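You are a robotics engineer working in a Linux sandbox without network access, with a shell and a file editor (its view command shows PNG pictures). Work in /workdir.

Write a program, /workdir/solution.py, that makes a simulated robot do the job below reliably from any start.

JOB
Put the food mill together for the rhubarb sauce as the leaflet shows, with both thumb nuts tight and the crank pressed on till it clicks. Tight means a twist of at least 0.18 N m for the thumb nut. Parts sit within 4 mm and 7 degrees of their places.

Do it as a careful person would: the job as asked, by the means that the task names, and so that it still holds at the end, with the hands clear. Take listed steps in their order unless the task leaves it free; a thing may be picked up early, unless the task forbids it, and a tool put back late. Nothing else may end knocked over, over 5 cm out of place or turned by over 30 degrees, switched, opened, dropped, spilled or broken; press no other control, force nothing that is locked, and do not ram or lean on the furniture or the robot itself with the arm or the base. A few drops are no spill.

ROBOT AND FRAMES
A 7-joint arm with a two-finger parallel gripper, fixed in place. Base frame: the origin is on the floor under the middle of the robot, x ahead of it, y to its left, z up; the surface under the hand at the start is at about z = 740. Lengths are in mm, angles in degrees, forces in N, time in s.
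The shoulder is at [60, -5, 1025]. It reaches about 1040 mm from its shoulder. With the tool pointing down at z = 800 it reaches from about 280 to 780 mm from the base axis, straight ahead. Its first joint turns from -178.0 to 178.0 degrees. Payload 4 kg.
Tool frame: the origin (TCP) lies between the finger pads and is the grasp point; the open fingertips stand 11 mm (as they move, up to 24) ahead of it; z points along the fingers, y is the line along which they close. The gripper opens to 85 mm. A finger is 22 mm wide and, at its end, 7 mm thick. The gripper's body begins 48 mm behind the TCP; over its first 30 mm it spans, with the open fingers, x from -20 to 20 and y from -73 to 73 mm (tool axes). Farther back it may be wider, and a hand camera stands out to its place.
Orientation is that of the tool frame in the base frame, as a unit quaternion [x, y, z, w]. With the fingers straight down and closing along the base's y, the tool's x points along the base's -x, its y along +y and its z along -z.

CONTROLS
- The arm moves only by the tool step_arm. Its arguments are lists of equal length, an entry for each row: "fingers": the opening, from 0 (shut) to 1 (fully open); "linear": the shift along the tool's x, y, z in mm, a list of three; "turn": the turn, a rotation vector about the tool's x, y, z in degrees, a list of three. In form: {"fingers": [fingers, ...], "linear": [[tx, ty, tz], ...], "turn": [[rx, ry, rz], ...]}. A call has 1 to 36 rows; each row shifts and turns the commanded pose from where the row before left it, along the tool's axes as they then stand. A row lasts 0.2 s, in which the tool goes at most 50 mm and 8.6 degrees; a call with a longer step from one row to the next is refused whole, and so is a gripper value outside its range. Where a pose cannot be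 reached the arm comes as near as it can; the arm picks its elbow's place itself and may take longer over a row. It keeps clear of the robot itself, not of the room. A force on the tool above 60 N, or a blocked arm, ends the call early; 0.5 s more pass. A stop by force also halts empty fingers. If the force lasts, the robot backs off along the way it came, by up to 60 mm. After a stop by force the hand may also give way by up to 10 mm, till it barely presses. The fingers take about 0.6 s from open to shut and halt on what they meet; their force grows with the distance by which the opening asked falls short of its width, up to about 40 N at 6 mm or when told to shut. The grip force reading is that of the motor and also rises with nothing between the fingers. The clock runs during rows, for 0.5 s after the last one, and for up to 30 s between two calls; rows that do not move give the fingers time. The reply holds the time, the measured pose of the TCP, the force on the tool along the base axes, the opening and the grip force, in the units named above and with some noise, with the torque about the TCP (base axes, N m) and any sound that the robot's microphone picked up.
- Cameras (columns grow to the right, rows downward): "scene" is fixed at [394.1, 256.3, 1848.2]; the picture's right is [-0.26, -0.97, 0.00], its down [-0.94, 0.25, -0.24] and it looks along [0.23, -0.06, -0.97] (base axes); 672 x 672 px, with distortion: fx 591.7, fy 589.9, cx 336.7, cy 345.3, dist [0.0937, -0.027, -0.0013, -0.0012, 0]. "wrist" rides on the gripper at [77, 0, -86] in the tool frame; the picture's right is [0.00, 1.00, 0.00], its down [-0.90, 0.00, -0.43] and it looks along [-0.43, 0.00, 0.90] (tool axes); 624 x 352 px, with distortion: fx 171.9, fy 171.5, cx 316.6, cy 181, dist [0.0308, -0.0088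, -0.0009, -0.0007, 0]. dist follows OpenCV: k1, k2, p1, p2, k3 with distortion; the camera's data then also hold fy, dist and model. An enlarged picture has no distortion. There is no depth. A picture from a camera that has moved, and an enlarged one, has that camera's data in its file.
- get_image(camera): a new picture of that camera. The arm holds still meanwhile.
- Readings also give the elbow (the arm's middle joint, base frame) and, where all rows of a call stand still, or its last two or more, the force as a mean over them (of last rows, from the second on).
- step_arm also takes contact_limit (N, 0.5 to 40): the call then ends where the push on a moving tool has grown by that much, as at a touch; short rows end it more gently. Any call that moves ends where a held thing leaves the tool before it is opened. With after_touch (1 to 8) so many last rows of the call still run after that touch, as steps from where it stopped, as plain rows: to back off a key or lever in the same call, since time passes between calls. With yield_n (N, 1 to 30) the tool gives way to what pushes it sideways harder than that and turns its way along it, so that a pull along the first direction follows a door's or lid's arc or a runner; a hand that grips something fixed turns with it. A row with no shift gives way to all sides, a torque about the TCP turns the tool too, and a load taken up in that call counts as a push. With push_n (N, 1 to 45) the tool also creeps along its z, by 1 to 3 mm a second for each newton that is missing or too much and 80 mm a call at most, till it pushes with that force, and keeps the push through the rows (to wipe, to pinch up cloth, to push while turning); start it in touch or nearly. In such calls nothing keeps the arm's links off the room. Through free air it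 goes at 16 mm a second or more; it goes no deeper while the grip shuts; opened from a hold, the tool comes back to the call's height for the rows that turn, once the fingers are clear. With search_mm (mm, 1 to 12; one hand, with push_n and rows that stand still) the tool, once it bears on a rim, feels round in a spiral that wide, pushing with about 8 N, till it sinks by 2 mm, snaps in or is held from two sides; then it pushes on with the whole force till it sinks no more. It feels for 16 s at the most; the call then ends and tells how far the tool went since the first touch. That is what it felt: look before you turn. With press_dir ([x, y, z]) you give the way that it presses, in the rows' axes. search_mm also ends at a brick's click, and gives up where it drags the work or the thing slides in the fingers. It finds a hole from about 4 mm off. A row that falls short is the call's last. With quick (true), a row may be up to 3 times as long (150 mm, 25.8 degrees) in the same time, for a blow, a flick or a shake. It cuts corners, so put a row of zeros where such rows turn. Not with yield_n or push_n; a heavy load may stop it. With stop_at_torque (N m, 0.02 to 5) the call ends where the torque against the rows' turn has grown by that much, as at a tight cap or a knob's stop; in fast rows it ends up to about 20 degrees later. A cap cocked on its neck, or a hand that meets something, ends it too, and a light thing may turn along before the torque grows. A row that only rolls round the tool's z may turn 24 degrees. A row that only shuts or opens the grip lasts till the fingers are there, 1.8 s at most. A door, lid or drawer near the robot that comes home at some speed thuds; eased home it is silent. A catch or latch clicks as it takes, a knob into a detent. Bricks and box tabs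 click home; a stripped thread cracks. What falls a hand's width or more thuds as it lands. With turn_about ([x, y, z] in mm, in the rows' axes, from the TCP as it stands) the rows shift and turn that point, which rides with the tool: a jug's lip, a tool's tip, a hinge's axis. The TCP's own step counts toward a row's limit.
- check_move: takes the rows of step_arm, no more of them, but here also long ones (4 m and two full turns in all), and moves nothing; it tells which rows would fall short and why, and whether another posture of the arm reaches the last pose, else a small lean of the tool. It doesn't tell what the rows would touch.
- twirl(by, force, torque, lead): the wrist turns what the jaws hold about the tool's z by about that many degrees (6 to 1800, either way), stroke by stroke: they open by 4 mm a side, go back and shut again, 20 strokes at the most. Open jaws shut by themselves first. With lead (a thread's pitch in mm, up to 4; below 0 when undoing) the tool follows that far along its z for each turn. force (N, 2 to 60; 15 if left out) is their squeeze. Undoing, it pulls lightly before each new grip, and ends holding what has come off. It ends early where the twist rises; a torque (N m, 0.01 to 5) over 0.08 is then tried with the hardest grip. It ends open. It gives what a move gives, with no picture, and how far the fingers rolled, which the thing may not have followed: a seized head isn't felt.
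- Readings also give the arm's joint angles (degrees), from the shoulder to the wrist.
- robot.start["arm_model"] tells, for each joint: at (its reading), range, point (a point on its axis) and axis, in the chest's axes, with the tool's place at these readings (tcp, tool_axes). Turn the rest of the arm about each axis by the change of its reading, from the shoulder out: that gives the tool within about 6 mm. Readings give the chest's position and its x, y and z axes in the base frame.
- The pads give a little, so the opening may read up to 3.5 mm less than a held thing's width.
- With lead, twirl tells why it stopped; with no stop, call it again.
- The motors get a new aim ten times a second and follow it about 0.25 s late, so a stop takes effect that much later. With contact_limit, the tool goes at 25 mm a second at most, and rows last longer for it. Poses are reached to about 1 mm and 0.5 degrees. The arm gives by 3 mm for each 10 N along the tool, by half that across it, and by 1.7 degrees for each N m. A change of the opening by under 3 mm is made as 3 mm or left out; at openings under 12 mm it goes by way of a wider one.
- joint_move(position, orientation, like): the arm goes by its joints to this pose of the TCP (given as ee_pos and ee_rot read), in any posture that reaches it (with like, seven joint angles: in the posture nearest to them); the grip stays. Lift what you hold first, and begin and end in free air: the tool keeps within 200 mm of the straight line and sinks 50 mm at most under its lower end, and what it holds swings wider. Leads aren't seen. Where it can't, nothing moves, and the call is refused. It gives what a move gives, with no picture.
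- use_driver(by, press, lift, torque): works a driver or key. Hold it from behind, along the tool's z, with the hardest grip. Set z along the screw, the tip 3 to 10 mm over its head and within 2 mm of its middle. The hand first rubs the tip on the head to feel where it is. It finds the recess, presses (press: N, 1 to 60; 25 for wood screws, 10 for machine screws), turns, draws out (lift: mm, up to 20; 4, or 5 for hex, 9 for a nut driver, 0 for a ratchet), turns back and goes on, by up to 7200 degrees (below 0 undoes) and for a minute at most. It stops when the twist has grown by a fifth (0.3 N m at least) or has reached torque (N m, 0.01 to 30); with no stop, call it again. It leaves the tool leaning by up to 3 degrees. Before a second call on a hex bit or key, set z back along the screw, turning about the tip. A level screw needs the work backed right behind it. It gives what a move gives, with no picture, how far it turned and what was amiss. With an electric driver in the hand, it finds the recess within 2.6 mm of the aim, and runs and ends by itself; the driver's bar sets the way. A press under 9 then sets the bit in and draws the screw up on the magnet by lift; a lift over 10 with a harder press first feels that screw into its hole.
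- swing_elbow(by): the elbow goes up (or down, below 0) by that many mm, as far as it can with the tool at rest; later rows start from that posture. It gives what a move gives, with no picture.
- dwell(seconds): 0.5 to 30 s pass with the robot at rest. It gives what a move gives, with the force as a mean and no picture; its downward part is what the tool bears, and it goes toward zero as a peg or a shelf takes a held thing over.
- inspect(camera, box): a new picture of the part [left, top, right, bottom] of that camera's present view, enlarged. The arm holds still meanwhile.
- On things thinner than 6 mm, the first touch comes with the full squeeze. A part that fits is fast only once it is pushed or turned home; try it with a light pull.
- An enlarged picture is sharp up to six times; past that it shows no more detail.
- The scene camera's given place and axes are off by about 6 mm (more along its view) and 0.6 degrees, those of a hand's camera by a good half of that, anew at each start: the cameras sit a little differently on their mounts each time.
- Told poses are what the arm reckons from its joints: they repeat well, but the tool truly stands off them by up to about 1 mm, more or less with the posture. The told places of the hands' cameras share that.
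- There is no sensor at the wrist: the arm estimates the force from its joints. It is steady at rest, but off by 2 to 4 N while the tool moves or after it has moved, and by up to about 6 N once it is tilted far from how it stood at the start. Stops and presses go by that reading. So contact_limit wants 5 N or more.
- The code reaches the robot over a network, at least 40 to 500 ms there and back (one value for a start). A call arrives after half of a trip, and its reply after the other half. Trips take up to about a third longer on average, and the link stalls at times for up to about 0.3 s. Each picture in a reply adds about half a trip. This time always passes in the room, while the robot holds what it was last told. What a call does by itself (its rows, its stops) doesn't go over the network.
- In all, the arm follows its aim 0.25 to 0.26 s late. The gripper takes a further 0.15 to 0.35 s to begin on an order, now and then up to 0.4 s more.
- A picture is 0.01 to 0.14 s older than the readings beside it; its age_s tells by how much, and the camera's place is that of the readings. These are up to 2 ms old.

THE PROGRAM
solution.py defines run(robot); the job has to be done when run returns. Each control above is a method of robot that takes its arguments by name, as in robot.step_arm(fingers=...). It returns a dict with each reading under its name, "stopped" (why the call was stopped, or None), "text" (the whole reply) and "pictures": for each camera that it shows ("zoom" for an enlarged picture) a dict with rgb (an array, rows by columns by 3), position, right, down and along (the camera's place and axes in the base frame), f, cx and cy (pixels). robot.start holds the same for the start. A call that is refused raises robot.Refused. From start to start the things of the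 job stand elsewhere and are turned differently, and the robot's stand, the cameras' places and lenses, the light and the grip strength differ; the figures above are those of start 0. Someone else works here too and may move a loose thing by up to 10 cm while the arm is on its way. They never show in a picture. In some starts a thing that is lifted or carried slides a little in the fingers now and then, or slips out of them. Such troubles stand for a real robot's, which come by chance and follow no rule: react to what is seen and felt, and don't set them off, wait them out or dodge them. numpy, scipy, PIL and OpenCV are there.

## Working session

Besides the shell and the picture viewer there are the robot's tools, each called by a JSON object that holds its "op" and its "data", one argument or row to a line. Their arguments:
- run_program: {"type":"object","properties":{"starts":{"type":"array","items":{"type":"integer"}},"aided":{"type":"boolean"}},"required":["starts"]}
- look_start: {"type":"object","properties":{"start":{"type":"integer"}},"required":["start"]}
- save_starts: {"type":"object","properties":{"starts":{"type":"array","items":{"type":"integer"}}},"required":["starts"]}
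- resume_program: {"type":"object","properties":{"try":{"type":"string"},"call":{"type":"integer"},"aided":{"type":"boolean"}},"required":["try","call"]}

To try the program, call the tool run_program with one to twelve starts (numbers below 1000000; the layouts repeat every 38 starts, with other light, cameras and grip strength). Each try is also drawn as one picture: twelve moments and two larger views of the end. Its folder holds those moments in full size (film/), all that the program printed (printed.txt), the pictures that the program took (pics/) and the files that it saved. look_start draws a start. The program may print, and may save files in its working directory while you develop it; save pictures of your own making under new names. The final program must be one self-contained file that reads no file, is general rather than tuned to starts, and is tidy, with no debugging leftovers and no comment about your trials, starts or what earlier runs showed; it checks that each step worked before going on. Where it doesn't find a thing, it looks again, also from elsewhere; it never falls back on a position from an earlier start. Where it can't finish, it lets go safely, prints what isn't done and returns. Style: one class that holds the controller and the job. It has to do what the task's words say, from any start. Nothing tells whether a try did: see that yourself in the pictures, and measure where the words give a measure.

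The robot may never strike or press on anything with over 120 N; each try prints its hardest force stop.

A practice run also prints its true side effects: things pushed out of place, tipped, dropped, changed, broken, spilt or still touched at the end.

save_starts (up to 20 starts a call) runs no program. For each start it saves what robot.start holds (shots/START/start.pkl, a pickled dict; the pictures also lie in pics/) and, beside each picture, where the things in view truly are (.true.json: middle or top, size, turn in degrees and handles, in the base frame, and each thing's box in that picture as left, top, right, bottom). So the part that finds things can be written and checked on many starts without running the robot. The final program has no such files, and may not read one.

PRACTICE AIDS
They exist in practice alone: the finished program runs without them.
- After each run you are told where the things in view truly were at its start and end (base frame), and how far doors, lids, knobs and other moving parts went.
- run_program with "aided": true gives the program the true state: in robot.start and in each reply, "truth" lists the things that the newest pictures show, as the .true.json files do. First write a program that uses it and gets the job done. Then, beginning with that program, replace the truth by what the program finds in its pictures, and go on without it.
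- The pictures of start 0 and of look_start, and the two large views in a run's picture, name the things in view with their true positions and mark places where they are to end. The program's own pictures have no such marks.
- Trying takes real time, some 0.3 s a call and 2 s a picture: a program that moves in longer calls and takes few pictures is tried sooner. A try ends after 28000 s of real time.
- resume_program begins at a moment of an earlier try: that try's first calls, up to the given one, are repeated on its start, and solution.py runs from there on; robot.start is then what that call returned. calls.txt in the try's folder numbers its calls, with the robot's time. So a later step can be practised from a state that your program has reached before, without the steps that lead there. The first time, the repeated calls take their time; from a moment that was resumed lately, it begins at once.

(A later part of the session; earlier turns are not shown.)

```bash
cd /workdir && sed -n 1,480p src/g_mill.py
```

```text
# ---------------------------------------------------------------- the controller and the job

class FoodMill:
    """Finds the parts, plans holds and paths, and assembles the mill.  A step that goes wrong raises
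    RuntimeError; it is then begun anew from what the cameras show."""

    def __init__(self, robot):
        self.robot, self.reply = robot, robot.start
        self.aim, self.asked_opening = self.tool, 85.0
        self.lenses = robot.start["pictures"]
        self.wrist_mount = inv(self.tool) @ self.camera_pose(self.lenses["wrist"])
        self.corrections = {"wrist": np.eye(4), "scene": np.eye(4)}
        self.things, self.refuted, self.shunned = [], [], []
        self.held, self.in_hand = None, None
        self.wall, self.clicked = -320.0, False

    # ------------------------------------------------------------ what stands where

    def fitted(self, kind):
        return [t for t in self.things if t.kind is kind and t.fitted]

    def loose(self, kind):
        return [t for t in self.things if t.kind is kind and not t.fitted and t is not self.held]

    def doubtful(self):
        """The tall loose parts that were only faintly seen."""
        return [t for t in self.loose(LEG) + self.loose(PADDLE) if not t.sure]

    def fixtures(self):
        """Points of the holders, pegs and rests on the boards."""
        clouds = [apply(t.T, t.kind.shape.cloud) for t in self.loose(PARTS_BOARD) + self.loose(PAN_BOARD)]
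        points = np.concatenate(clouds + [np.zeros((0, 3))])
        return points[points[:, 2] > BOARD + 2]

    def forget(self, *things):
        self.things = [t for t in self.things if all(t is not other for other in things)]

    def refute(self, thing):
        self.forget(thing)
        self.refuted.append(thing)

    @property
    def mill(self):
        """The part by which the whole mill is best seen."""
        return (self.fitted(BRIDGE) or self.fitted(PAN) or self.fitted(STAND))[0]

    def move_mill(self, D):
        for thing in self.things:
            if thing.fitted:
                thing.T = D @ thing.T

    def places(self, step):
        """The poses that the step's part may take; in a far mill the bridge must point somewhat at the robot."""
        base = self.fitted(step.base)[0].T
        if step.base is not STAND:
            base = pose(base[:3, 3], rotvec(self.fitted(PAN)[0].T))
        poses, span = [base @ pose(step.at, yaw * Z) for yaw in step.yaws], (base[:3, 3] - SHOULDER) * [1, 1, 0]
        return [T for T in poses if step.kind is not PAN or norm(span) < 665 or abs(T[:3, 0] @ unit(span)) > 0.3]

    # ------------------------------------------------------------ moving

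    @property
    def tool(self):
        return pose(self.reply["ee_pos"], Rotation.from_quat(self.reply["ee_rot"]).as_rotvec(degrees=True))

    @property
    def opening(self):
        return float(np.clip(self.reply["width"], 0, 85))

    def note(self, reply, aim):
        """Takes in the reply to a move that was to end at aim; tells why it stopped early, if it did."""
        self.reply = reply
        self.clicked |= any(sound in str(reply.get("heard")) for sound in ("snap", "click"))
        self.aim = self.tool if reply["stopped"] or aim is None else aim
        return reply["stopped"]

    def follow(self, poses, **options):
        """One row for each pose."""
        pivot = pose(options.get("turn_about", (0, 0, 0)))
        for first in range(0, len(poses), 36):
            chunk = poses[first:first + 36]
            steps = [inv(A @ pivot) @ B @ pivot for A, B in zip([self.aim] + chunk, chunk)]
            stopped = self.note(self.robot.step_arm(
                fingers=[self.asked_opening / 85] * len(steps), linear=[D[:3, 3].round(4).tolist() for D in steps],
                turn=[rotvec(D).round(4).tolist() for D in steps], **options), chunk[-1])
            if stopped:
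                return stopped
        return None

    def glide(self, goal, speed=100.0, **options):
        """Goes straight to the goal at speed mm a second."""
        D = inv(self.aim) @ goal
        n = int(max(norm(D[:3, 3]) / (0.2 * speed), norm(rotvec(D)) / 8)) + 1
        return self.follow([between(self.aim, goal, (i + 1) / n) for i in range(n)], **options)

    def set_fingers(self, opening):
        self.asked_opening = float(opening)
        self.follow([self.aim] * 2)

    def obstacles(self, without=None):
        """Points all over the things; a doubtful one is given a wide berth."""
        clouds = [apply(t.T, t.kind.shape.cloud) for t in self.things if t is not without and t is not self.held]
        clouds += [WIDE_BERTH + apply(t.T, t.kind.middle) * [1, 1, 0] for t in self.doubtful()]
        points = np.concatenate(clouds + [np.zeros((1, 3))])
        return Record(points=np.asfortranarray(points, np.float32), tree=cKDTree(points))

    def load(self):
        return apply(self.in_hand, self.held.kind.shape.cloud[::3]) if self.held else None

    def clearance(self, T, opening, obstacles, load=None):
        """The least gap, up to 35, between the room and the hand at T with the points load in it."""
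        gripper = hand(round(opening))
        corners = np.r_[apply(T, np.r_[gripper.cloud, CAMERA_BOX.cloud]), [wrist_of(T) - 70 * Y]]
        A = inv(T).astype(np.float32)
        x, y, z = points = A[:3, :3] @ obstacles.points.T + A[:3, 3:]
        near = points[:, (np.abs(x - 20) < 115) & (np.abs(y) < 110) & (np.abs(z + 130) < 190)].T
        gap = min(35, *corners.min(0)[1:] - [self.wall, TABLE], box_gap(np.r_[gripper.boxes, CAMERA_BOX.boxes], near))
        if load is not None:
            points = apply(T, load)
            gap = min(gap, points[:, 2].min() - TABLE, *obstacles.tree.query(points, distance_upper_bound=35)[0])
        return gap

    def raised(self, T, level):
        """T lifted to the level, away from a near wall, and drawn in toward the shoulder as far as that takes."""
        lift = max(level - T[2, 3], 0)
        room = min(T[1, 3] - 30, wrist_of(T)[1]) - self.wall
        T = shifted(T, [0, np.clip(110 - room, 0, max(lift - 24, 0) / 2), lift])
        for _ in range(40):
            span = wrist_of(T) - SHOULDER
            if posture(T) is not None or norm(span[:2]) < 300:
                break
            T = shifted(T, -8 * unit(span * [1, 1, 0]))
        return T

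    def route(self, goal):
        """Poses that lead to the goal through free air when the joints go evenly from one to the next."""
        obstacles, load = self.obstacles(), self.load()
        ends = [(T[:3, 3], self.clearance(T, self.opening, obstacles, load)) for T in (self.tool, goal)]

        def free(A, qa, B, qb):
            offset = A[:3, 3] - tool_at(qa)[:3, 3]
            for s in spread(max(np.abs(qb - qa).max() * 3, norm(B[:3, 3] - A[:3, 3])), 14):
                T = shifted(tool_at(qa + s * (qb - qa)), (1 - s) * offset)
                need = min(margin, *[gap - 3 + margin / 200 * norm(T[:3, 3] - at) for at, gap in ends])
                if self.clearance(T, self.opening, obstacles, load) < need:
                    return False
            return True

        def ladder(T, q):
            rungs = [self.raised(T, level) for level in range(840, 1200, 50) if level > T[2, 3] + 15]
            rungs.append(self.raised(pose([520, 60, 1100], rotvec(T)), 1110))
            return [(T, q)] + [(P, up) for P in rungs if (up := posture(P)) is not None and free(T, q, P, up)]

        start, end = (self.tool, np.array(self.reply["joint angles"])), (goal, posture(goal))
        if end[1] is None:
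            raise RuntimeError("the hand cannot reach there")
        for margin in (25 if self.held else 33, 15, 8):
            if free(*start, *end):
                return [goal]
            pairs = itertools.product(ladder(*start), ladder(*end))
            for a, b in sorted(pairs, key=lambda pair: sum((T[2, 3] - TABLE) ** 2 for T, _ in pair)):
                if free(*a, *b):
                    return [T for T, _ in (a, b) if T is not start[0] and T is not goal] + [goal]
        raise RuntimeError("no free way for the hand")

    def swing(self, T, q):
        """Goes by the joints to the pose T in the posture q, in halves where the way bends much or is refused.
        A part is carried slowly, row by row."""
        now = np.array(self.reply["joint angles"])
        A, half, B = (tool_at(now + s * (q - now)) for s in (0, 0.5, 1))
        if norm((half - (A + B) / 2)[:3, 3]) > 40 or self.held and np.abs(q - now).max() > 90:
            self.swing(half, (now + q) / 2)
            return self.swing(T, q)
        rows = int(max(norm((B - A)[:3, 3]) / 16, np.abs(q - now).sum() / 8))
        if self.held and rows > 1:
            errors = inv(A) @ self.aim, inv(B) @ T
            poses = [tool_at(now + s * (q - now)) @ between(*errors, s) for s in np.linspace(0, 1, rows + 2)[1:]]
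            if stopped := self.follow(poses):
                raise RuntimeError(stopped)
        try:
            stopped = self.note(self.robot.joint_move(
                position=T[:3, 3].tolist(), orientation=Rotation.from_matrix(T[:3, :3]).as_quat().tolist(),
                like=q.tolist()), T)
        except self.robot.Refused:
            stopped = self.glide(T, contact_limit=15)
        left = np.abs(q - self.reply["joint angles"]).max()
        if stopped or norm(T[:3, 3] - self.tool[:3, 3]) > 10 or left > max(40, 0.8 * np.abs(q - now).max()):
            raise RuntimeError(stopped or "the arm did not get there")

    def travel(self, goal):
        for T in self.route(goal):
            self.swing(T, posture(T))
        self.note(self.robot.dwell(seconds=0.5), self.aim)

    def rise(self):
        """Takes the hand straight up till it and its load are in free air."""
        obstacles, load = self.obstacles(), self.load()
        poses = []
        for height in range(8, 130, 8):
            poses.append(self.raised(self.aim, self.aim[2, 3] + height) if height > 16 else shifted(self.aim, height * Z))
            if height > 30 and self.clearance(poses[-1], self.opening, obstacles, load) > 16:
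                break
        if stopped := self.follow(poses):
            raise RuntimeError(stopped)

    def park(self):
        """Takes the arm out of the scene camera's way: to the left, unless that camera looks from there."""
        high = self.raised(self.tool, 1000)
        if self.tool[2, 3] < 980 and posture(high) is not None:
            self.travel(high)
        x, y = self.eye("scene")[:2, 3]
        side, radius = (-45, 220) if x < 80 and y > 300 else (90, 340)
        self.travel(pose(SHOULDER + radius * heading(side) + 35 * Z, side * Z) @ spin(180, X))

    # ------------------------------------------------------------ looking

    @staticmethod
    def camera_pose(picture):
        return frame(picture["position"], picture["down"], picture["along"])

    def eye(self, camera, tool=None):
        told = (self.camera_pose(self.lenses[camera]) if camera == "scene"
                else (self.tool if tool is None else tool) @ self.wrist_mount)
        return told @ self.corrections[camera]

    def enlarge(self, camera, low, high):
        picture = self.robot.inspect(camera=camera, box=[int(v) for v in (*low, *high)])["pictures"]["zoom"]
        return Record(rgb=picture["rgb"], T=self.camera_pose(picture) @ self.corrections[camera], f=picture["f"],
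                      centre=np.array([picture["cx"], picture["cy"]]), camera=camera, fields={},
                      doubt=0.25 if camera == "wrist" else 1.5, others=[(hand(round(self.opening)), self.tool)])

    def zoom(self, camera, points, margin):
        """An enlarged view of the points with a margin round them."""
        lens = self.lenses[camera]
        local = apply(inv(self.eye(camera)), np.reshape(points, (-1, 3)))
        flat = np.clip(local / np.maximum(local[:, 2:], 20), -2, 2) * [1, 1, 0] + Z
        matrix = np.array([[lens["f"], 0, lens["cx"]], [0, lens.get("fy", lens["f"]), lens["cy"]], Z])
        pixels = cv2.projectPoints(flat, 0 * Z, 0 * Z, matrix, np.array(lens.get("dist", [0] * 5), float))[0][:, 0]
        pad, size = margin * lens["f"] / max(local[:, 2].mean(), 20), lens["rgb"].shape[1::-1]
        low, high = np.clip(pixels.min(0) - pad, 0, size), np.clip(pixels.max(0) + pad, 0, size)
        if (high - low).min() < 8:
            raise RuntimeError(f"the {camera} camera cannot see there")
        return self.enlarge(camera, low, high)

    def tiles(self, camera):
        """Enlarged views that together cover what the camera sees of the work area."""
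        lens = self.lenses[camera]
        size = np.array(lens["rgb"].shape[1::-1])
        whole = Record(T=self.eye(camera), f=lens["f"], centre=np.array([lens["cx"], lens["cy"]]))
        for cell in itertools.product(range(4), repeat=2):
            low, high = (np.clip(np.add(cell, k) * size / 4 + 4 * k - 2, 0, size) for k in (0, 1))
            ground = on_level(whole, list(itertools.product(*zip(low, high))), BOARD)
            if (ground.max(0) > WORK_AREA[0] - 1).all() and (ground.min(0) < WORK_AREA[1] + 1).all():
                yield self.enlarge(camera, low, high)

    def find(self, kind, count, tiles, plan):
        """The likeliest things of this kind in the pictures, leaving out those that a close look has refuted."""
        found = [thing for thing in candidates(kind, tiles, plan, count, self.loose(PAN_BOARD))
                 if all(t.kind is not kind or mismatch(kind, t.T, thing.T)[0] > 15 for t in self.refuted)]
        return sorted(found, key=lambda thing: -thing.merit)[:count]

    def find_setting(self, tiles, plan):
        """Finds the leaflet, the two boards, the wall beside them, and the stand."""
        for leaflet in self.find(LEAFLET, 1, tiles, plan):
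            self.forget(*self.loose(LEAFLET))
            self.things.append(leaflet)
            strike_out(plan, apply(leaflet.T, LEAFLET.shape.cloud), 14)
        boards = sorted(self.find(PARTS_BOARD, 2, tiles, plan), key=lambda t: t.T[1, 3])
        if len(boards) == 2 and boards[1].T[1, 3] - boards[0].T[1, 3] > 400:
            self.forget(*self.loose(PARTS_BOARD), *self.loose(PAN_BOARD))
            for thing, kind in zip(boards, (PARTS_BOARD, PAN_BOARD)):
                thing.kind, thing.T = kind, fit(kind, levelled(thing.T, TABLE), thing.views,
                                                (20, 20, 0.01, 0.001, 0.001, 2), (25, 15, 10, 5, 3, 2, 1.2))[0]
            self.things += boards
            self.wall = boards[0].T[1, 3] - 300
        for seen in self.find(STAND, 1, tiles, plan):
            if not self.fitted(STAND):
                seen.fitted = True
                self.things.append(seen)
            old = self.fitted(STAND)[0].T
            new = pose([*seen.T[:2, 3], old[2, 3]], rotvec(old)) @ spin(wrap(rotvec(inv(old) @ seen.T)[2], 120))
            if seen.sure and max(mismatch(STAND, new, old)) > 4:
                self.move_mill(new @ inv(old))

    def survey(self, camera="scene", only=None):
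        """Looks over the table for all the things that are not yet in the mill, or for one kind only."""
        if camera == "scene":
            self.park()
        tiles = list(self.tiles(camera))
        plan = plan_view(tiles)
        if only is None:
            self.find_setting(tiles, plan)
        ground = on_level(plan, np.argwhere(plan.open[::5, ::5])[:, ::-1] * 5, BOARD)
        covered = hidden(hand(round(self.opening)), *(apply(inv(self.tool), p) for p in (ground, plan.T[:3, 3])))
        for parts_board in self.loose(PARTS_BOARD):
            covered |= (np.abs(ground - parts_board.T[:3, 3] - TABLE_MIDDLE) > TABLE_REACH).any(1)
        strike_out(plan, ground[covered], 4)
        for thing in self.things:
            if thing.fitted or thing.kind is LEAFLET or only and thing.kind is not only and thing.kind.radius < 150:
                strike_out(plan, apply(thing.T, thing.kind.shape.cloud), 14 if thing.kind is LEAFLET else 5)
        for kind, count in INVENTORY:
            old = self.loose(kind)
            count += len(old) - sum(t.kind is kind for t in self.things)
            if kind is NUT:
                strike_out(plan, self.fixtures(), 3)
            if count and (only or kind) is kind:
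                found = self.find(kind, count, tiles, plan)
                found += [t for t in old if all(mismatch(kind, t.T, new.T)[0] > 35 for new in found)]
                self.forget(*old)
                for thing in found[:count]:
                    self.things.append(thing)
                    strike_out(plan, apply(thing.T, kind.shape.cloud), 4)

    def sightings(self, kind):
        """The likeliest loose part of this kind, again and again: as it is known, as the scene camera shows it,
        then as the hand's camera shows it from all over the table."""
        yield from self.loose(kind)[:1]
        for _ in range(2):
            self.survey()
            if not self.loose(kind):
                break
            yield self.loose(kind)[0]
        for x, y in ((430, -100), (600, -100), (600, 330), (430, 420)):
            self.travel(pose([x, y, 1060], -12 * Y) @ spin(180, X))
            self.survey("wrist", kind)
            yield from self.loose(kind)[:1]
        self.refuted = []
        raise RuntimeError(f"the {kind.name} is nowhere to be seen")

    def screens(self, part, eye, tool):
        """The things that may stand between the eye and the part, with their poses."""
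        middle, out = apply(part.T, part.kind.middle), []
        for thing in self.things:
            T = tool @ self.in_hand if thing is self.held else thing.T
            aside = norm(np.cross(apply(T, thing.kind.middle) - middle, unit(eye - middle)))
            if thing is not part and thing.kind.radius < 150 and aside < thing.kind.radius + part.kind.radius:
                out.append((thing.kind.shape, T))
        return out

    def view_of(self, part, camera="wrist", margin=12):
        least = (45 if camera == "scene" else 30) - part.kind.radius
        view = self.zoom(camera, apply(part.T, part.kind.shape.cloud[::5]), max(margin, least))
        view.others += self.screens(part, view.T[:3, 3], self.tool)
        return view

    def outlook(self, part):
        """A pose of the hand that shows much of the part, from another side than its views so far."""
        kind, obstacles, load = part.kind, self.obstacles(), self.load()
        middle = apply(part.T, kind.middle)
        base = pose(middle, bearing(middle - SHOULDER) * Z)
        ahead, options = 85 + 0.9 * kind.radius + (2 * self.held.kind.radius if self.held else 0), []
        for lean, roll, aside in itertools.product((0, 15, 30, 45), range(-135, 136, 45), (-0.4, 0, 0.4)):
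            T = base @ spin(-lean, Y) @ spin(roll) @ spin(180, X) @ pose([-45 - 50 * bool(self.held), aside * ahead, -ahead])
            q = posture(T)
            if q is not None:
                sight = self.eye("wrist", T)[:3, 3] - middle
                apart = min([angle_between(sight, v.T[:3, 3] - middle) for v in part.views], default=35)
                options.append((0.5 * lean + np.abs(q - self.reply["joint angles"]).max() / 8 + 3 * max(32 - apart, 0)
                                + abs(angle_between(sight, Z) - 20), T))
        best = (np.inf, None)
        for cost, T in sorted(options, key=lambda option: option[0]):
            if cost < best[0] and self.clearance(T, self.opening, obstacles, load) > 20:
                eye = self.eye("wrist", T)[:3, 3]
                seen = len(contours(kind.shape, part.T, eye, self.screens(part, eye, T))[0])
                cost += 100 * (1 - seen / len(contours(kind.shape, part.T, eye)[0]))
                best = min(best, (cost, T), key=lambda option: option[0])
        if best[1] is None:
            raise RuntimeError(f"no place from which to look at the {kind.name}")
        return best[1]

    def look_at(self, *parts, anew=False):
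        """Takes two views of each of the parts, which stand close together, with the hand's camera;
        with anew, from other sides than the last time."""
        for part in parts:
            part.views = part.views if anew else []
        for _ in range(2):
            self.travel(self.outlook(parts[0]))
            for part in parts:
                part.views.append(self.view_of(part))
        for part in parts:
            part.views = part.views[-2:]

    def measure(self, part, search=False, level=False):
        """The part's pose in its views, or None if it is not there.  With search, every way in which it
        may lie is tried; with level, it is known to stand upright at its old height."""
        kind, middle = part.kind, apply(part.T, part.kind.middle)
        slack = (10, 10, 1 if kind is STAND else 0.02, 0.02, 0.02, 10) if level else (10,) * 6

        def best_of(guesses):
            return best_fit(fit(kind, levelled(T, part.T[2, 3]) if level else T, part.views, slack, reaches)
                            for T in guesses for reaches in ((6, 5, 4, 3, 2, 1.2, 0.8), (2, 1.5, 1, 0.8)))

        T, share = best_of([part.T])
        for turns, enough in ((rest_turns, 0.75 if kind.radius > 20 else 1), (all_turns, kind.proof * (not part.fitted))):
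            if search and share < enough:
                T, share = best_of([T] + [guess for view in part.views
                                          for guess, _ in recognise(kind, view, middle, turns(kind), 14)])
        if tilt_of(T) < (7 if kind.radius < 20 else 1.5):
            T = with_axis(T @ pose(kind.middle), Z) @ pose(-kind.middle)
        return T if share > kind.proof and apply(T, kind.shape.cloud)[:, 2].min() > TABLE - 6 else None

    def verify(self, part):
        """Measures a loose part from close by; tells whether it is there, and forgets it if it is not."""
        self.look_at(part)
        T = self.measure(part, search=True)
        if T is None:
            self.refute(part)
            return False
        self.forget(part)
        part.T, part.sure = T, True
        self.things.append(part)
        return True

    def locate(self, kind):
        """A loose part of this kind, measured from close by, as are the doubtful things round it."""
        part = next(filter(self.verify, self.sightings(kind)))
        for other in self.doubtful():
            if norm((other.T - part.T)[:2, 3]) < kind.radius + 130:
                self.verify(other)
        return part

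    def locate_mill(self):
        """Measures where the mill stands, and the paddle in it, which has some play."""
        for _ in range(3):
            if self.fitted(STAND):
                mill = self.mill
                self.look_at(mill, *self.fitted(PADDLE))
                T = self.measure(mill, search=True, level=True)
                if T is not None:
                    turn = wrap(rotvec(inv(mill.T) @ T)[2], mill.kind.period)
                    self.move_mill(with_axis(pose(T[:3, 3], rotvec(mill.T)), Z) @ spin(turn) @ inv(mill.T))
                    for paddle in self.fitted(PADDLE):
                        if (T := self.measure(paddle, level=True)) is not None:
                            paddle.T = T
                    return
            self.survey()
        raise RuntimeError("the mill is not to be seen on its stand")

    def calibrate_cameras(self):
        """Works out how the cameras sit on their mounts, with the sieve's holes as the target."""
        self.survey()
        disc = next(self.sightings(DISC))
        view, obstacles = self.view_of(disc, "scene"), self.obstacles()
        views = [(view, sight_disc(view, apply(disc.T, DISC.middle), 10)[0])]
        for roll, lean, at in ((135, 0, (20, 0, 200)), (70, 30, (40, 0, 130)), (45, 0, (20, 30, 100)),
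                               (-45, 0, (20, 0, 90)), (-70, 30, (40, 0, 130)), (-135, 0, (20, -50, 160))):
            middle = apply(disc.T, DISC.middle)
            poses = [pose(middle, bearing(middle - SHOULDER) * Z) @ spin(-lean - more, Y) @ spin(roll) @ spin(180, X)
                     @ pose(-back * Z - at) for back in (0, 40) for more in (0, -10, 10, 20, 30)]
            poses = [T for T in poses if posture(T) is not None and self.clearance(T, self.opening, obstacles) > 30]
            if poses:
                self.travel(poses[0])
                leeway = 70 if len(views) == 1 else 25
                view = self.view_of(disc, margin=leeway)
                T, share = sight_disc(view, middle, leeway)
                if len(views) == 1:
                    if share < 0.6:
                        self.refute(disc)
                        raise RuntimeError("the sieve disc is not where it seems to be")
                    offset = (T - disc.T)[:3, 3] * [1, 1, 0]
                    for thing in self.things:
                        thing.T = shifted(thing.T, offset)
                    obstacles = self.obstacles()
                views.append((view, T))
        corrections = calibrate(views, disc.T)
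        if corrections is None:
            raise RuntimeError("the views of the sieve disc do not agree")
        self.park()
        self.corrections, self.things = corrections, []

    def check_mill(self):
        """Looks from where the hand is whether the mill still stands where it stood, and follows the bridge,
        which creeps a little on the legs after a nut was tightened."""
        mill, view = self.mill, self.view_of(self.mill)
        view.doubt = 0.01
        T, share = best_fit(fit(mill.kind, mill.T, [view], (5, 5, 1, 0.001, 0.001, 3), reaches)
                            for reaches in ((5, 3, 2, 1.2, 0.8), (1.5, 1, 0.8)))
        T = levelled(T, mill.T[2, 3])
```

```bash
cd /workdir && sed -n 480,930p src/g_mill.py
```

```text
        T = levelled(T, mill.T[2, 3])
        unmoved = share > 0.4 and max(mismatch(mill.kind, T, mill.T)) < 2.5
        if unmoved and share > 0.55 and mill.kind is BRIDGE:
            self.move_mill(T @ inv(mill.T))
        return unmoved

    def holding(self):
        return self.opening > max(self.held.grip.width - 7, 1.0)

    def see_hold(self):
        """Makes sure that the part is in the fingers, and measures how it sits there; tells whether it could.
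        Of a nut that has slid, one view does not show which way it went."""
        part, kind = self.held, self.held.kind
        if not self.holding():
            raise RuntimeError(f"the {kind.name} is not in the fingers")
        part.T = self.tool @ self.in_hand
        view, pads, small = self.view_of(part), self.tool @ pose(14 * Z), kind.radius < 20
        view.doubt = 0.01
        if kind is BOWL or kind is PAN:
            slack = (0.1, 1, 2, 4, 6, 3)
        else:
            slack = (0.03, 0.05, 2, 0.2, 0.3 if small else 6, 1)
        starts = [shifted(pads @ spin(swing, Y) @ inv(pads) @ part.T, -slide * Z)
                  for slide in range(0, 9 if small else 17, 4) for swing in ([0] if small else [0, -8, 8])]
        fits = [fit(kind, T, [view], slack, (3, 2, 1.2, 0.8, 0.5), part.T, pads) for T in starts]
        T, share = max(fits, key=lambda pair: pair[1] + 0.02 * (pair is fits[0]))
        if share < 0.45 or kind is NUT and abs((inv(self.tool) @ T @ part.grip.G)[2, 3]) > 2.5:
            return False
        part.T, self.in_hand = T, inv(self.tool) @ T
        return True

    # ------------------------------------------------------------ taking and setting down

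    def ease(self, T, opening, retreat, obstacles, gap=0.8, roll=0):
        """The cost of working with the hand at T, rolling on by roll and leaving by retreat; inf where it cannot.
        A hand that is to roll needs a well bent wrist."""
        poses = [shifted(T, s * retreat) for s in (0, 0.25, 0.5, 1)]
        postures = [posture(P) for P in poses]
        if any(q is None for q in postures) or np.ptp(postures, axis=0).max() > 40 or postures[0][6] - roll < -165:
            return np.inf
        room = np.inf
        for P in poses:
            if (room := min(room, self.clearance(P, opening, obstacles))) < gap:
                return np.inf
        stretch = max(norm(wrist_of(P) - SHOULDER) for P in poses)
        failures = sum(norm((T - P)[:3, 3]) < 20 and norm(rotvec(inv(P) @ T)) < 28 for P in self.shunned)
        return (lean_cost(T) + max(stretch - 705, 0) + 4 * max(3 - room, 0) + max(abs(postures[0][6]) - 110, 0) / 5
                + max((45 if roll else 30) - postures[0][5], 0) + 60 * failures)

    def best_goal(self, goals, G, width, rise, obstacles, twists=(0,)):
        """The (cost, index) of the goal at which a part in the hold G is most easily set down and twisted;
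        the further from the first goal, the dearer."""
        best = (np.inf, None)
        for i, goal in enumerate(goals):
            detour = norm((goal - goals[0])[:3, 3]) // 100 * 10
            cost = detour + lean_cost(goal @ G)
            for twist in twists:
                if cost < best[0] - 1:
                    cost = max(cost, detour + self.ease(goal @ spin(-twist) @ G, width + 12, rise * Z, obstacles,
                                                        roll=1.3 * max(twists) - 1.25 * twist))
            if cost < best[0] - 1:
                best = (cost, i)
        return best

    def plan_hold(self, part, grips, goals, rise, twists=(0,)):
        """The easiest grip that takes the part from where it lies to one of the goals, or None."""
        kind, obstacles, placings = part.kind, self.obstacles(part), {}
        options = [(g.cost + lean_cost(T @ g.G) + lean_cost(goals[0] @ g.G), T, g)
                   for T in like_poses(kind, part.T) for g in grips]
        best, ground = (np.inf, None, None), min(apply(part.T, kind.shape.cloud)[:, 2].min(), BOARD + 1)
        for least, T, g in sorted(options, key=lambda option: option[0]):
            T, gripper = T @ g.G, hand(round(g.width + 6))
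            if least >= best[0] - 1:
                break
            if (tilt_of(T) < 95 or apply(T, gripper.cloud)[:, 2].min() < ground - 1
                    or box_gap(gripper.boxes, apply(inv(g.G), kind.shape.cloud)) < 1.2):
                continue
            cost = g.cost + self.ease(T, g.width + 13, -45 * T[:3, 2], obstacles, 1.2)
            if cost < best[0]:
                G = g.G if kind.period else spin(-bearing(g.G[:3, 1])) @ g.G
                key = tuple(G.round(1).ravel())
                if key not in placings:
                    placings[key] = self.best_goal(goals, G, g.width, rise, obstacles, twists)[0]
                if cost + placings[key] < best[0]:
                    best = (cost + placings[key], T @ inv(G), Record(**vars(g) | {"G": G}))
        if best[2]:
            part.T = best[1]
        return best[2]

    def reach_for(self, kind, T):
        """Brings the open fingers round a part; a pose at which they meet something is shunned from then on."""
        if self.glide(T, 25, contact_limit=9):
            self.shunned.append(T)
            self.glide(self.aim @ pose(-12 * Z), 25)
            raise RuntimeError(f"the hand met something on its way to the {kind.name}")

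    def close_on(self, part, grip):
        """Shuts the fingers on the part; gives its pose in them.  A nut that is caught by its corners would roll,
        so it is taken again where, by the openings felt so far, its flats must be."""
        yaws, felt, obstacles = [0], {}, self.obstacles(part)
        if part.kind is NUT and tilt_of(part.T) <= ASKEW:
            yaws += [yaw for yaw in sorted(range(-33, 34, 2), key=abs)
                     if self.ease(part.T @ spin(yaw) @ grip.G, grip.width + 13, 30 * Z, obstacles) < np.inf]
        for _ in yaws[:5]:
            if felt:
                self.set_fingers(grip.width + 13)
            yaw = min(yaws, key=lambda flats: sum((nut_width(a - flats) - width) ** 2 for a, width in felt.items()))
            yaws.remove(yaw)
            self.reach_for(part.kind, part.T @ spin(yaw) @ grip.G)
            in_hand = inv(self.tool) @ part.T @ spin(yaw)
            self.set_fingers(0)
            felt[yaw] = self.opening
            if self.opening < ACROSS_FLATS:
                break
        return shifted(in_hand, -(in_hand @ grip.G)[1, 3] * Y)

    def take(self, part, grip):
        """Grips and lifts the part, after a last look at it."""
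        kind = part.kind
        self.set_fingers(grip.width + 13)
        self.travel(part.T @ grip.G @ pose(-45 * Z))
        view = self.view_of(part)
        view.doubt = 0.01
        T, share = fit(kind, part.T, [view], (1, 1, 0.03, 0.01, 0.01, 0.01), (2, 1.2, 0.8))
        if share < kind.proof - 0.1:
            raise RuntimeError(f"the {kind.name} is no longer where it was")
        part.T, part.grip, part.tries = T, grip, 0
        self.in_hand, self.held = self.close_on(part, grip), part
        low = self.aim
        self.rise()
        if not self.see_hold():
            self.glide(low, 10, contact_limit=7)
            self.let_go()
            raise RuntimeError(f"the {kind.name} slid in the fingers as it was lifted")

    def release(self):
        part = self.held
        if not part.fitted:
            part.T = self.tool @ self.in_hand
        self.set_fingers(part.grip.width + 12)
        self.held = None

    def let_go(self):
        kind = self.held.kind
        self.release()
        if kind is BOWL or kind is PAN:
            self.glide(self.aim @ pose(-45 * Z), 60)
        else:
            self.rise()

    def free_spots(self, part):
        """Points on the boards that are well away from edges and other things, and near the part if may be."""
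        points = self.obstacles(part).points
        clutter = cKDTree(points[points[:, 2] > BOARD + 2, :2])
        grid = [[x, y, 8] for x in range(-100, 101, 25) for y in range(-80, 81, 20)]
        spots = np.reshape([apply(t.T, grid) for t in self.loose(PARTS_BOARD) + self.loose(PAN_BOARD)], (-1, 3))
        room = clutter.query(spots[:, :2])[0]
        cost = (np.abs(np.linalg.norm((spots - SHOULDER)[:, :2], axis=1) - 540) / 4 - np.minimum(room, 110)
                + np.linalg.norm(spots - part.T[:3, 3], axis=1) / 6)
        chosen = []
        for i in np.argsort(cost):
            if room[i] > part.kind.radius + 15 and all(norm(spots[i] - other) > 90 for other in chosen):
                chosen.append(spots[i])
        return chosen[:3]

    def rests(self, part):
        """Lists of poses in which the part can be left on a board: upright, on its side with its top to the robot,
        or tilted as it is."""
        kind, spots = part.kind, self.free_spots(part)
        if not spots:
            raise RuntimeError(f"no room to set the {kind.name} down")
        upright = [(spot, spin(yaw)) for spot in spots for yaw in range(0, 360, 20)]
        lying = [[(spot, spin(bearing(spot - SHOULDER) + yaw) @ side)
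                  for spot in spots for yaw in (-15, -45, 15, -75) for side in sides] for sides in side_turns(kind)]
        as_it_is = [(spot, turn @ pose(turn=rotvec(part.T))) for spot, turn in upright if tilt_of(part.T) > 20]
        return [[resting(kind, *pair) for pair in pairs] for pairs in (upright, *lying, as_it_is) if pairs]

    def set_down(self):
        """Leaves the held part on a board; by feel alone if it cannot be seen how it sits in the fingers."""
        part = self.held
        for goals in self.rests(part):
            index = self.best_goal(goals, part.grip.G, part.grip.width, 40, self.obstacles())[1]
            if index is not None:
                self.travel(shifted(goals[index], 35 * Z) @ inv(self.in_hand))
                for height, speed in ((5, 25), (-0.6, 6)) if self.see_hold() else ((0, 10),):
                    if self.glide(shifted(goals[index], height * Z) @ inv(self.in_hand), speed, contact_limit=7):
                        break
                return self.let_go()
        raise RuntimeError(f"no way to set the {part.kind.name} down")

    def pick(self, step):
        """Gets the step's part into a hold that suits its place.  Where there is no such hold, or where
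        a nut lies askew or cannot be had by its flats, the part is first set down anew."""
        kind = step.kind
        for handling in range(5):
            part = self.locate(kind)
            grip = self.plan_hold(part, fitting_grips(kind), self.places(step), step.clear + 20, twists_of(kind))
            if not grip or kind is NUT and tilt_of(part.T) > ASKEW and handling < 2:
                rests = self.rests(part)[:1] if grip else self.rests(part)
                grips = (self.plan_hold(part, righting_grips(kind), goals, 40) for goals in rests)
                if righting := next(filter(None, grips), None):
                    self.take(part, righting)
                    self.set_down()
                    continue
            if not grip:
                break
            self.take(part, grip)
            if kind is not NUT or self.opening < ACROSS_FLATS or handling > 1:
                return
            self.set_down()
        raise RuntimeError(f"no way to take hold of the {kind.name}")

    # ------------------------------------------------------------ the job

    def feel_in(self, seat, entry):
        """Lowers the hand to the seat, trying a little aside where the held part meets a rim;
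        tells whether the part went in."""
        def gap():
            return (self.tool - seat)[2, 3]

        enough = np.clip(entry / 2, 2.5, 5)
        self.glide(shifted(seat, -2 * Z), 6, contact_limit=7)
        for aside in [0 * X] + [r * heading(a) for r in (1.2, 2.4) for a in (0, 180, 60, 240, 120, 300)]:
            if not enough < gap() < entry + 5 or not self.holding():
                break
            self.follow([shifted(seat, (gap() + 1.5) * Z), shifted(seat, (gap() + 2) * Z + aside)])
            self.glide(shifted(seat, aside - 2 * Z), 6, contact_limit=8)
        return gap() <= enough and self.holding()

    def catch_stud(self, seat):
        """Lowers the held nut in small circles, so that it finds the stud before its push can tip the pan;
        tells whether it bears on the stud, without having slid in the fingers."""
        middle, heights, pushes = self.aim, [np.inf] * 2, []
        while (self.tool - middle)[2, 3] < 2:
            heights.append((self.tool - seat)[2, 3])
            pushes.append(self.reply["contact_force"][2])
            if heights[-1] < -3.5:
                return False
            if (heights[-3] - heights[-1] < 0.45 or heights[-1] < -2) and pushes[-1] - min(pushes) > 3.5:
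                break
            self.follow([shifted(middle, heading(a) - 0.7 * a / 360 * Z) for a in range(40, 361, 40)])
            middle = shifted(middle, -0.7 * Z)
        self.follow([middle] * 2)
        return self.see_hold()

    def insert(self, step):
        """Brings the held part over its place and lowers it in; a nut goes as far as the tip of its stud."""
        kind, grip = step.kind, self.held.grip
        index = self.best_goal(self.places(step), grip.G, grip.width, step.clear + 18, self.obstacles(), twists_of(kind))[1]
        if index is None:
            self.set_down()
            raise RuntimeError(f"this hold on the {kind.name} no longer suits its place")

        def over(height):
            return self.places(step)[index] @ pose(height * Z) @ inv(self.in_hand)

        self.travel(over(step.clear + 18))
        if not self.check_mill():
            self.locate_mill()
            self.travel(over(step.clear + 18))
        if not self.see_hold():
            self.set_down()
            raise RuntimeError(f"the {kind.name} slid in the fingers on its way")
        self.glide(over(step.clear + 12), 25)
        self.clicked = False
        blocked = self.glide(over(step.entry + 4), 20, contact_limit=8)
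        if blocked or not (self.catch_stud(over(0)) if kind is NUT else self.feel_in(over(0), step.entry)):
            self.shunned.append(over(0))
            raise RuntimeError(f"the {kind.name} did not go in")
        self.held.T, self.held.fitted = self.places(step)[index], True

    def twist(self, axis, angle):
        """Turns the hand clockwise about the upright through the point axis, following the thread;
        gives the angle that it came to."""
        start, turns = self.aim, np.linspace(0, angle, int(abs(angle) / 8.4) + 2)[1:]
        self.follow([pose(axis - THREAD_PITCH * a / 360 * Z, -a * Z) @ pose(-axis) @ start for a in turns],
                    turn_about=apply(inv(start), axis).round(3).tolist())
        return -rotvec(self.aim @ inv(start))[2]

    def start_thread(self, nut):
        """Gives the held nut its first twist, and leaves it on the stud."""
        axis = (self.aim @ self.in_hand)[:3, 3]
        nut.turned = self.twist(axis, max(twists_of(NUT)))
        self.release()
        self.twist(axis, -nut.turned)
        self.rise()

    def stroke(self, nut, start, angle):
        """One turn of a nut and back.  Gives the twist that it took: the fall in torque as the fingers open."""
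        def torque():
            lever = np.cross(axis - self.reply["ee_pos"], self.reply["contact_force"]) / 1000
            return self.reply["ft_torque"][2] - lever[2]

        axis = nut.T[:3, 3]
        if norm((self.tool - start)[:2, 3]) > 0.9 or not np.allclose(self.aim, start, atol=0.01):
            self.swing(start, posture(start))
        self.set_fingers(21 if angle > 45 else 0)
        if self.opening < 22.6 and self.reply["gripper_force"] < 5 or self.opening < 18:
            raise RuntimeError("the thumb nut is not between the fingers")
        angle = self.twist(axis, angle)
        nut.turned += angle
        loaded = torque()
        self.set_fingers(37)
        taken = loaded - torque()
        self.twist(axis, -angle)
        return taken

    def plan_strokes(self, nut):
        """The pose from which the hand turns the nut, and how far it can turn from there."""
        obstacles, goals = self.obstacles(nut), [nut.T @ spin(yaw) for yaw in range(0, 360, 15)]
        for sweep in (120, 90, 60):
            plans = [(*self.best_goal(goals, g.G, 25, 30, obstacles, range(0, sweep + 1, 30)), g)
                     for g in stem_grips(10 * Z, 25, (5, 2), 40, [0])]
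            _, index, grip = min(plans, key=lambda plan: plan[0] + plan[2].cost)
            if index is not None:
                return goals[index] @ grip.G, sweep
        raise RuntimeError("no way to turn the thumb nut")

    def tighten(self, nut, level):
        """Runs the nut down to the level in long strokes, then goes on in short ones till it takes the full twist."""
        nut.T = pose([*nut.T[:2, 3], level])
        start, sweep = self.plan_strokes(nut)
        self.set_fingers(37)
        self.travel(shifted(start, 30 * Z))
        self.reach_for(NUT, start)
        taken, hard = 0, 0
        for _ in range(THREAD_TURNS * 360 // sweep + 30):
            left = THREAD_TURNS * 360 - nut.turned
            taken = self.stroke(nut, start, min(14 + 4 * hard, 40) if taken > SEATED else np.clip(left, 30, sweep))
            hard += taken > SEATED and left < sweep
            if taken > TIGHT - 0.01 * np.clip(hard - 3, 0, 6):
                return self.rise()
        raise RuntimeError("the thumb nut does not come tight")

    def press(self, crank):
        """Presses on the middle of the crank's hub with the shut fingers, harder and harder, till it clicks."""
        obstacles = self.obstacles()
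        poses = [crank.T @ g.G @ pose(9 * np.sign(g.pitch) * X) for g in stem_grips(18 * Z, 0, [0], 20, range(0, 360, 30))]
        cost, T = min(((self.ease(shifted(T, 4 * Z), 0, 26 * Z, obstacles), T) for T in poses), key=lambda pair: pair[0])
        if cost == np.inf:
            raise RuntimeError("no way to press on the crank")
        self.set_fingers(0)
        self.travel(shifted(T, 30 * Z))
        self.glide(shifted(T, 3 * Z), 25, contact_limit=8)
        while not self.clicked and self.reply["contact_force"][2] < 48 and self.tool[2, 3] > T[2, 3] - 12:
            if self.glide(shifted(self.aim, (T - self.tool)[:3, 3] * [0.7, 0.7, 0] - 2 * Z), 15):
                break
        self.rise()
        if not self.clicked:
            raise RuntimeError("the crank did not click")

    def confirm(self, part):
        """Looks whether the part sits in its place; before it counts as amiss, the mill is measured anew."""
        kind, sunk = part.kind, THREAD_PITCH * min(part.turned / 360, THREAD_TURNS)
        for anew in (False, True):
            if anew:
                self.locate_mill()
            place = min(self.places(part.step), key=lambda T: norm(rotvec(inv(T) @ part.T)))
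            part.T = place = shifted(place, -sunk * Z)
            self.look_at(part, anew=anew)
            if (T := self.measure(part)) is None and (T := self.measure(part, search=True)) is None:
                part.fitted = False
                continue
            distance, angle = mismatch(kind, T, place)
            if kind is NUT:
                distance = norm((T - place)[:2, 3]) - 2
            part.fitted = distance < 3.8 and angle < (6.5 if kind.radius > 20 else 20)
            part.T = place if part.fitted and kind is BRIDGE else T
            if part.fitted:
                return
        if T is None:
            self.forget(part)
        raise RuntimeError(f"the {kind.name} does not sit in its place")

    def screw_down(self, nut):
        level = self.places(nut.step)[0][2, 3] - THREAD_PITCH * THREAD_TURNS - 0.5
        self.tighten(nut, level)
        self.confirm(nut)
        if nut.T[2, 3] > level + 2:
            nut.turned = 360 * (THREAD_TURNS - (nut.T[2, 3] - level - 1) / THREAD_PITCH)
            raise RuntimeError("the thumb nut is not down on the bridge")

    def do_step(self, step):
        kind = step.kind
        if self.held and self.held.tries > 1:
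            self.set_down()
        self.locate_mill()
        part = next((t for t in self.fitted(kind) if t.step is step), None)
        if not part:
            if not self.held:
                self.pick(step)
            part = self.held
            part.step, part.tries, part.turned = step, part.tries + 1, 0
            self.insert(step)
            if kind is NUT:
                self.start_thread(part)
            else:
                self.let_go()
        if kind is CRANK and self.clicked:
            return
        self.confirm(part)
        if kind is NUT:
            self.screw_down(part)
        if kind is CRANK:
            self.press(part)

    def recover(self):
        """Frees the hand after something went wrong, and looks where things are if a part was lost."""
        if self.held and self.held.fitted:
            self.release()
        lost = self.held and not self.holding()
        if lost:
            self.forget(self.held)
            self.held = None
        if not self.held and self.asked_opening < self.opening - 1:
            self.set_fingers(min(self.opening + 12, 85))
        self.rise()
        if lost:
            self.survey()

    def persist(self, action, *arguments):
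        """Tries the action a few times; tells whether it came off."""
        for attempt in range(6):
            try:
                if attempt:
                    self.recover()
                action(*arguments)
                return True
            except (RuntimeError, self.robot.Refused) as trouble:
                print(f"Setback: {trouble}")
        return False

    def withdraw(self):
        if self.held:
            self.set_down()
        self.park()

    def assemble(self):
        to_do = list(STEPS)
        if all(self.persist(action) for action in (self.calibrate_cameras, self.survey, self.locate_mill)):
            while to_do and self.persist(self.do_step, to_do[0]):
                to_do.pop(0)
        if to_do:
            self.persist(self.recover)
        self.persist(self.withdraw)
        print("Not done: " + ", ".join(s.kind.name for s in to_do) if to_do else "The food mill is put together.")


def run(robot):
    FoodMill(robot).assemble()
```

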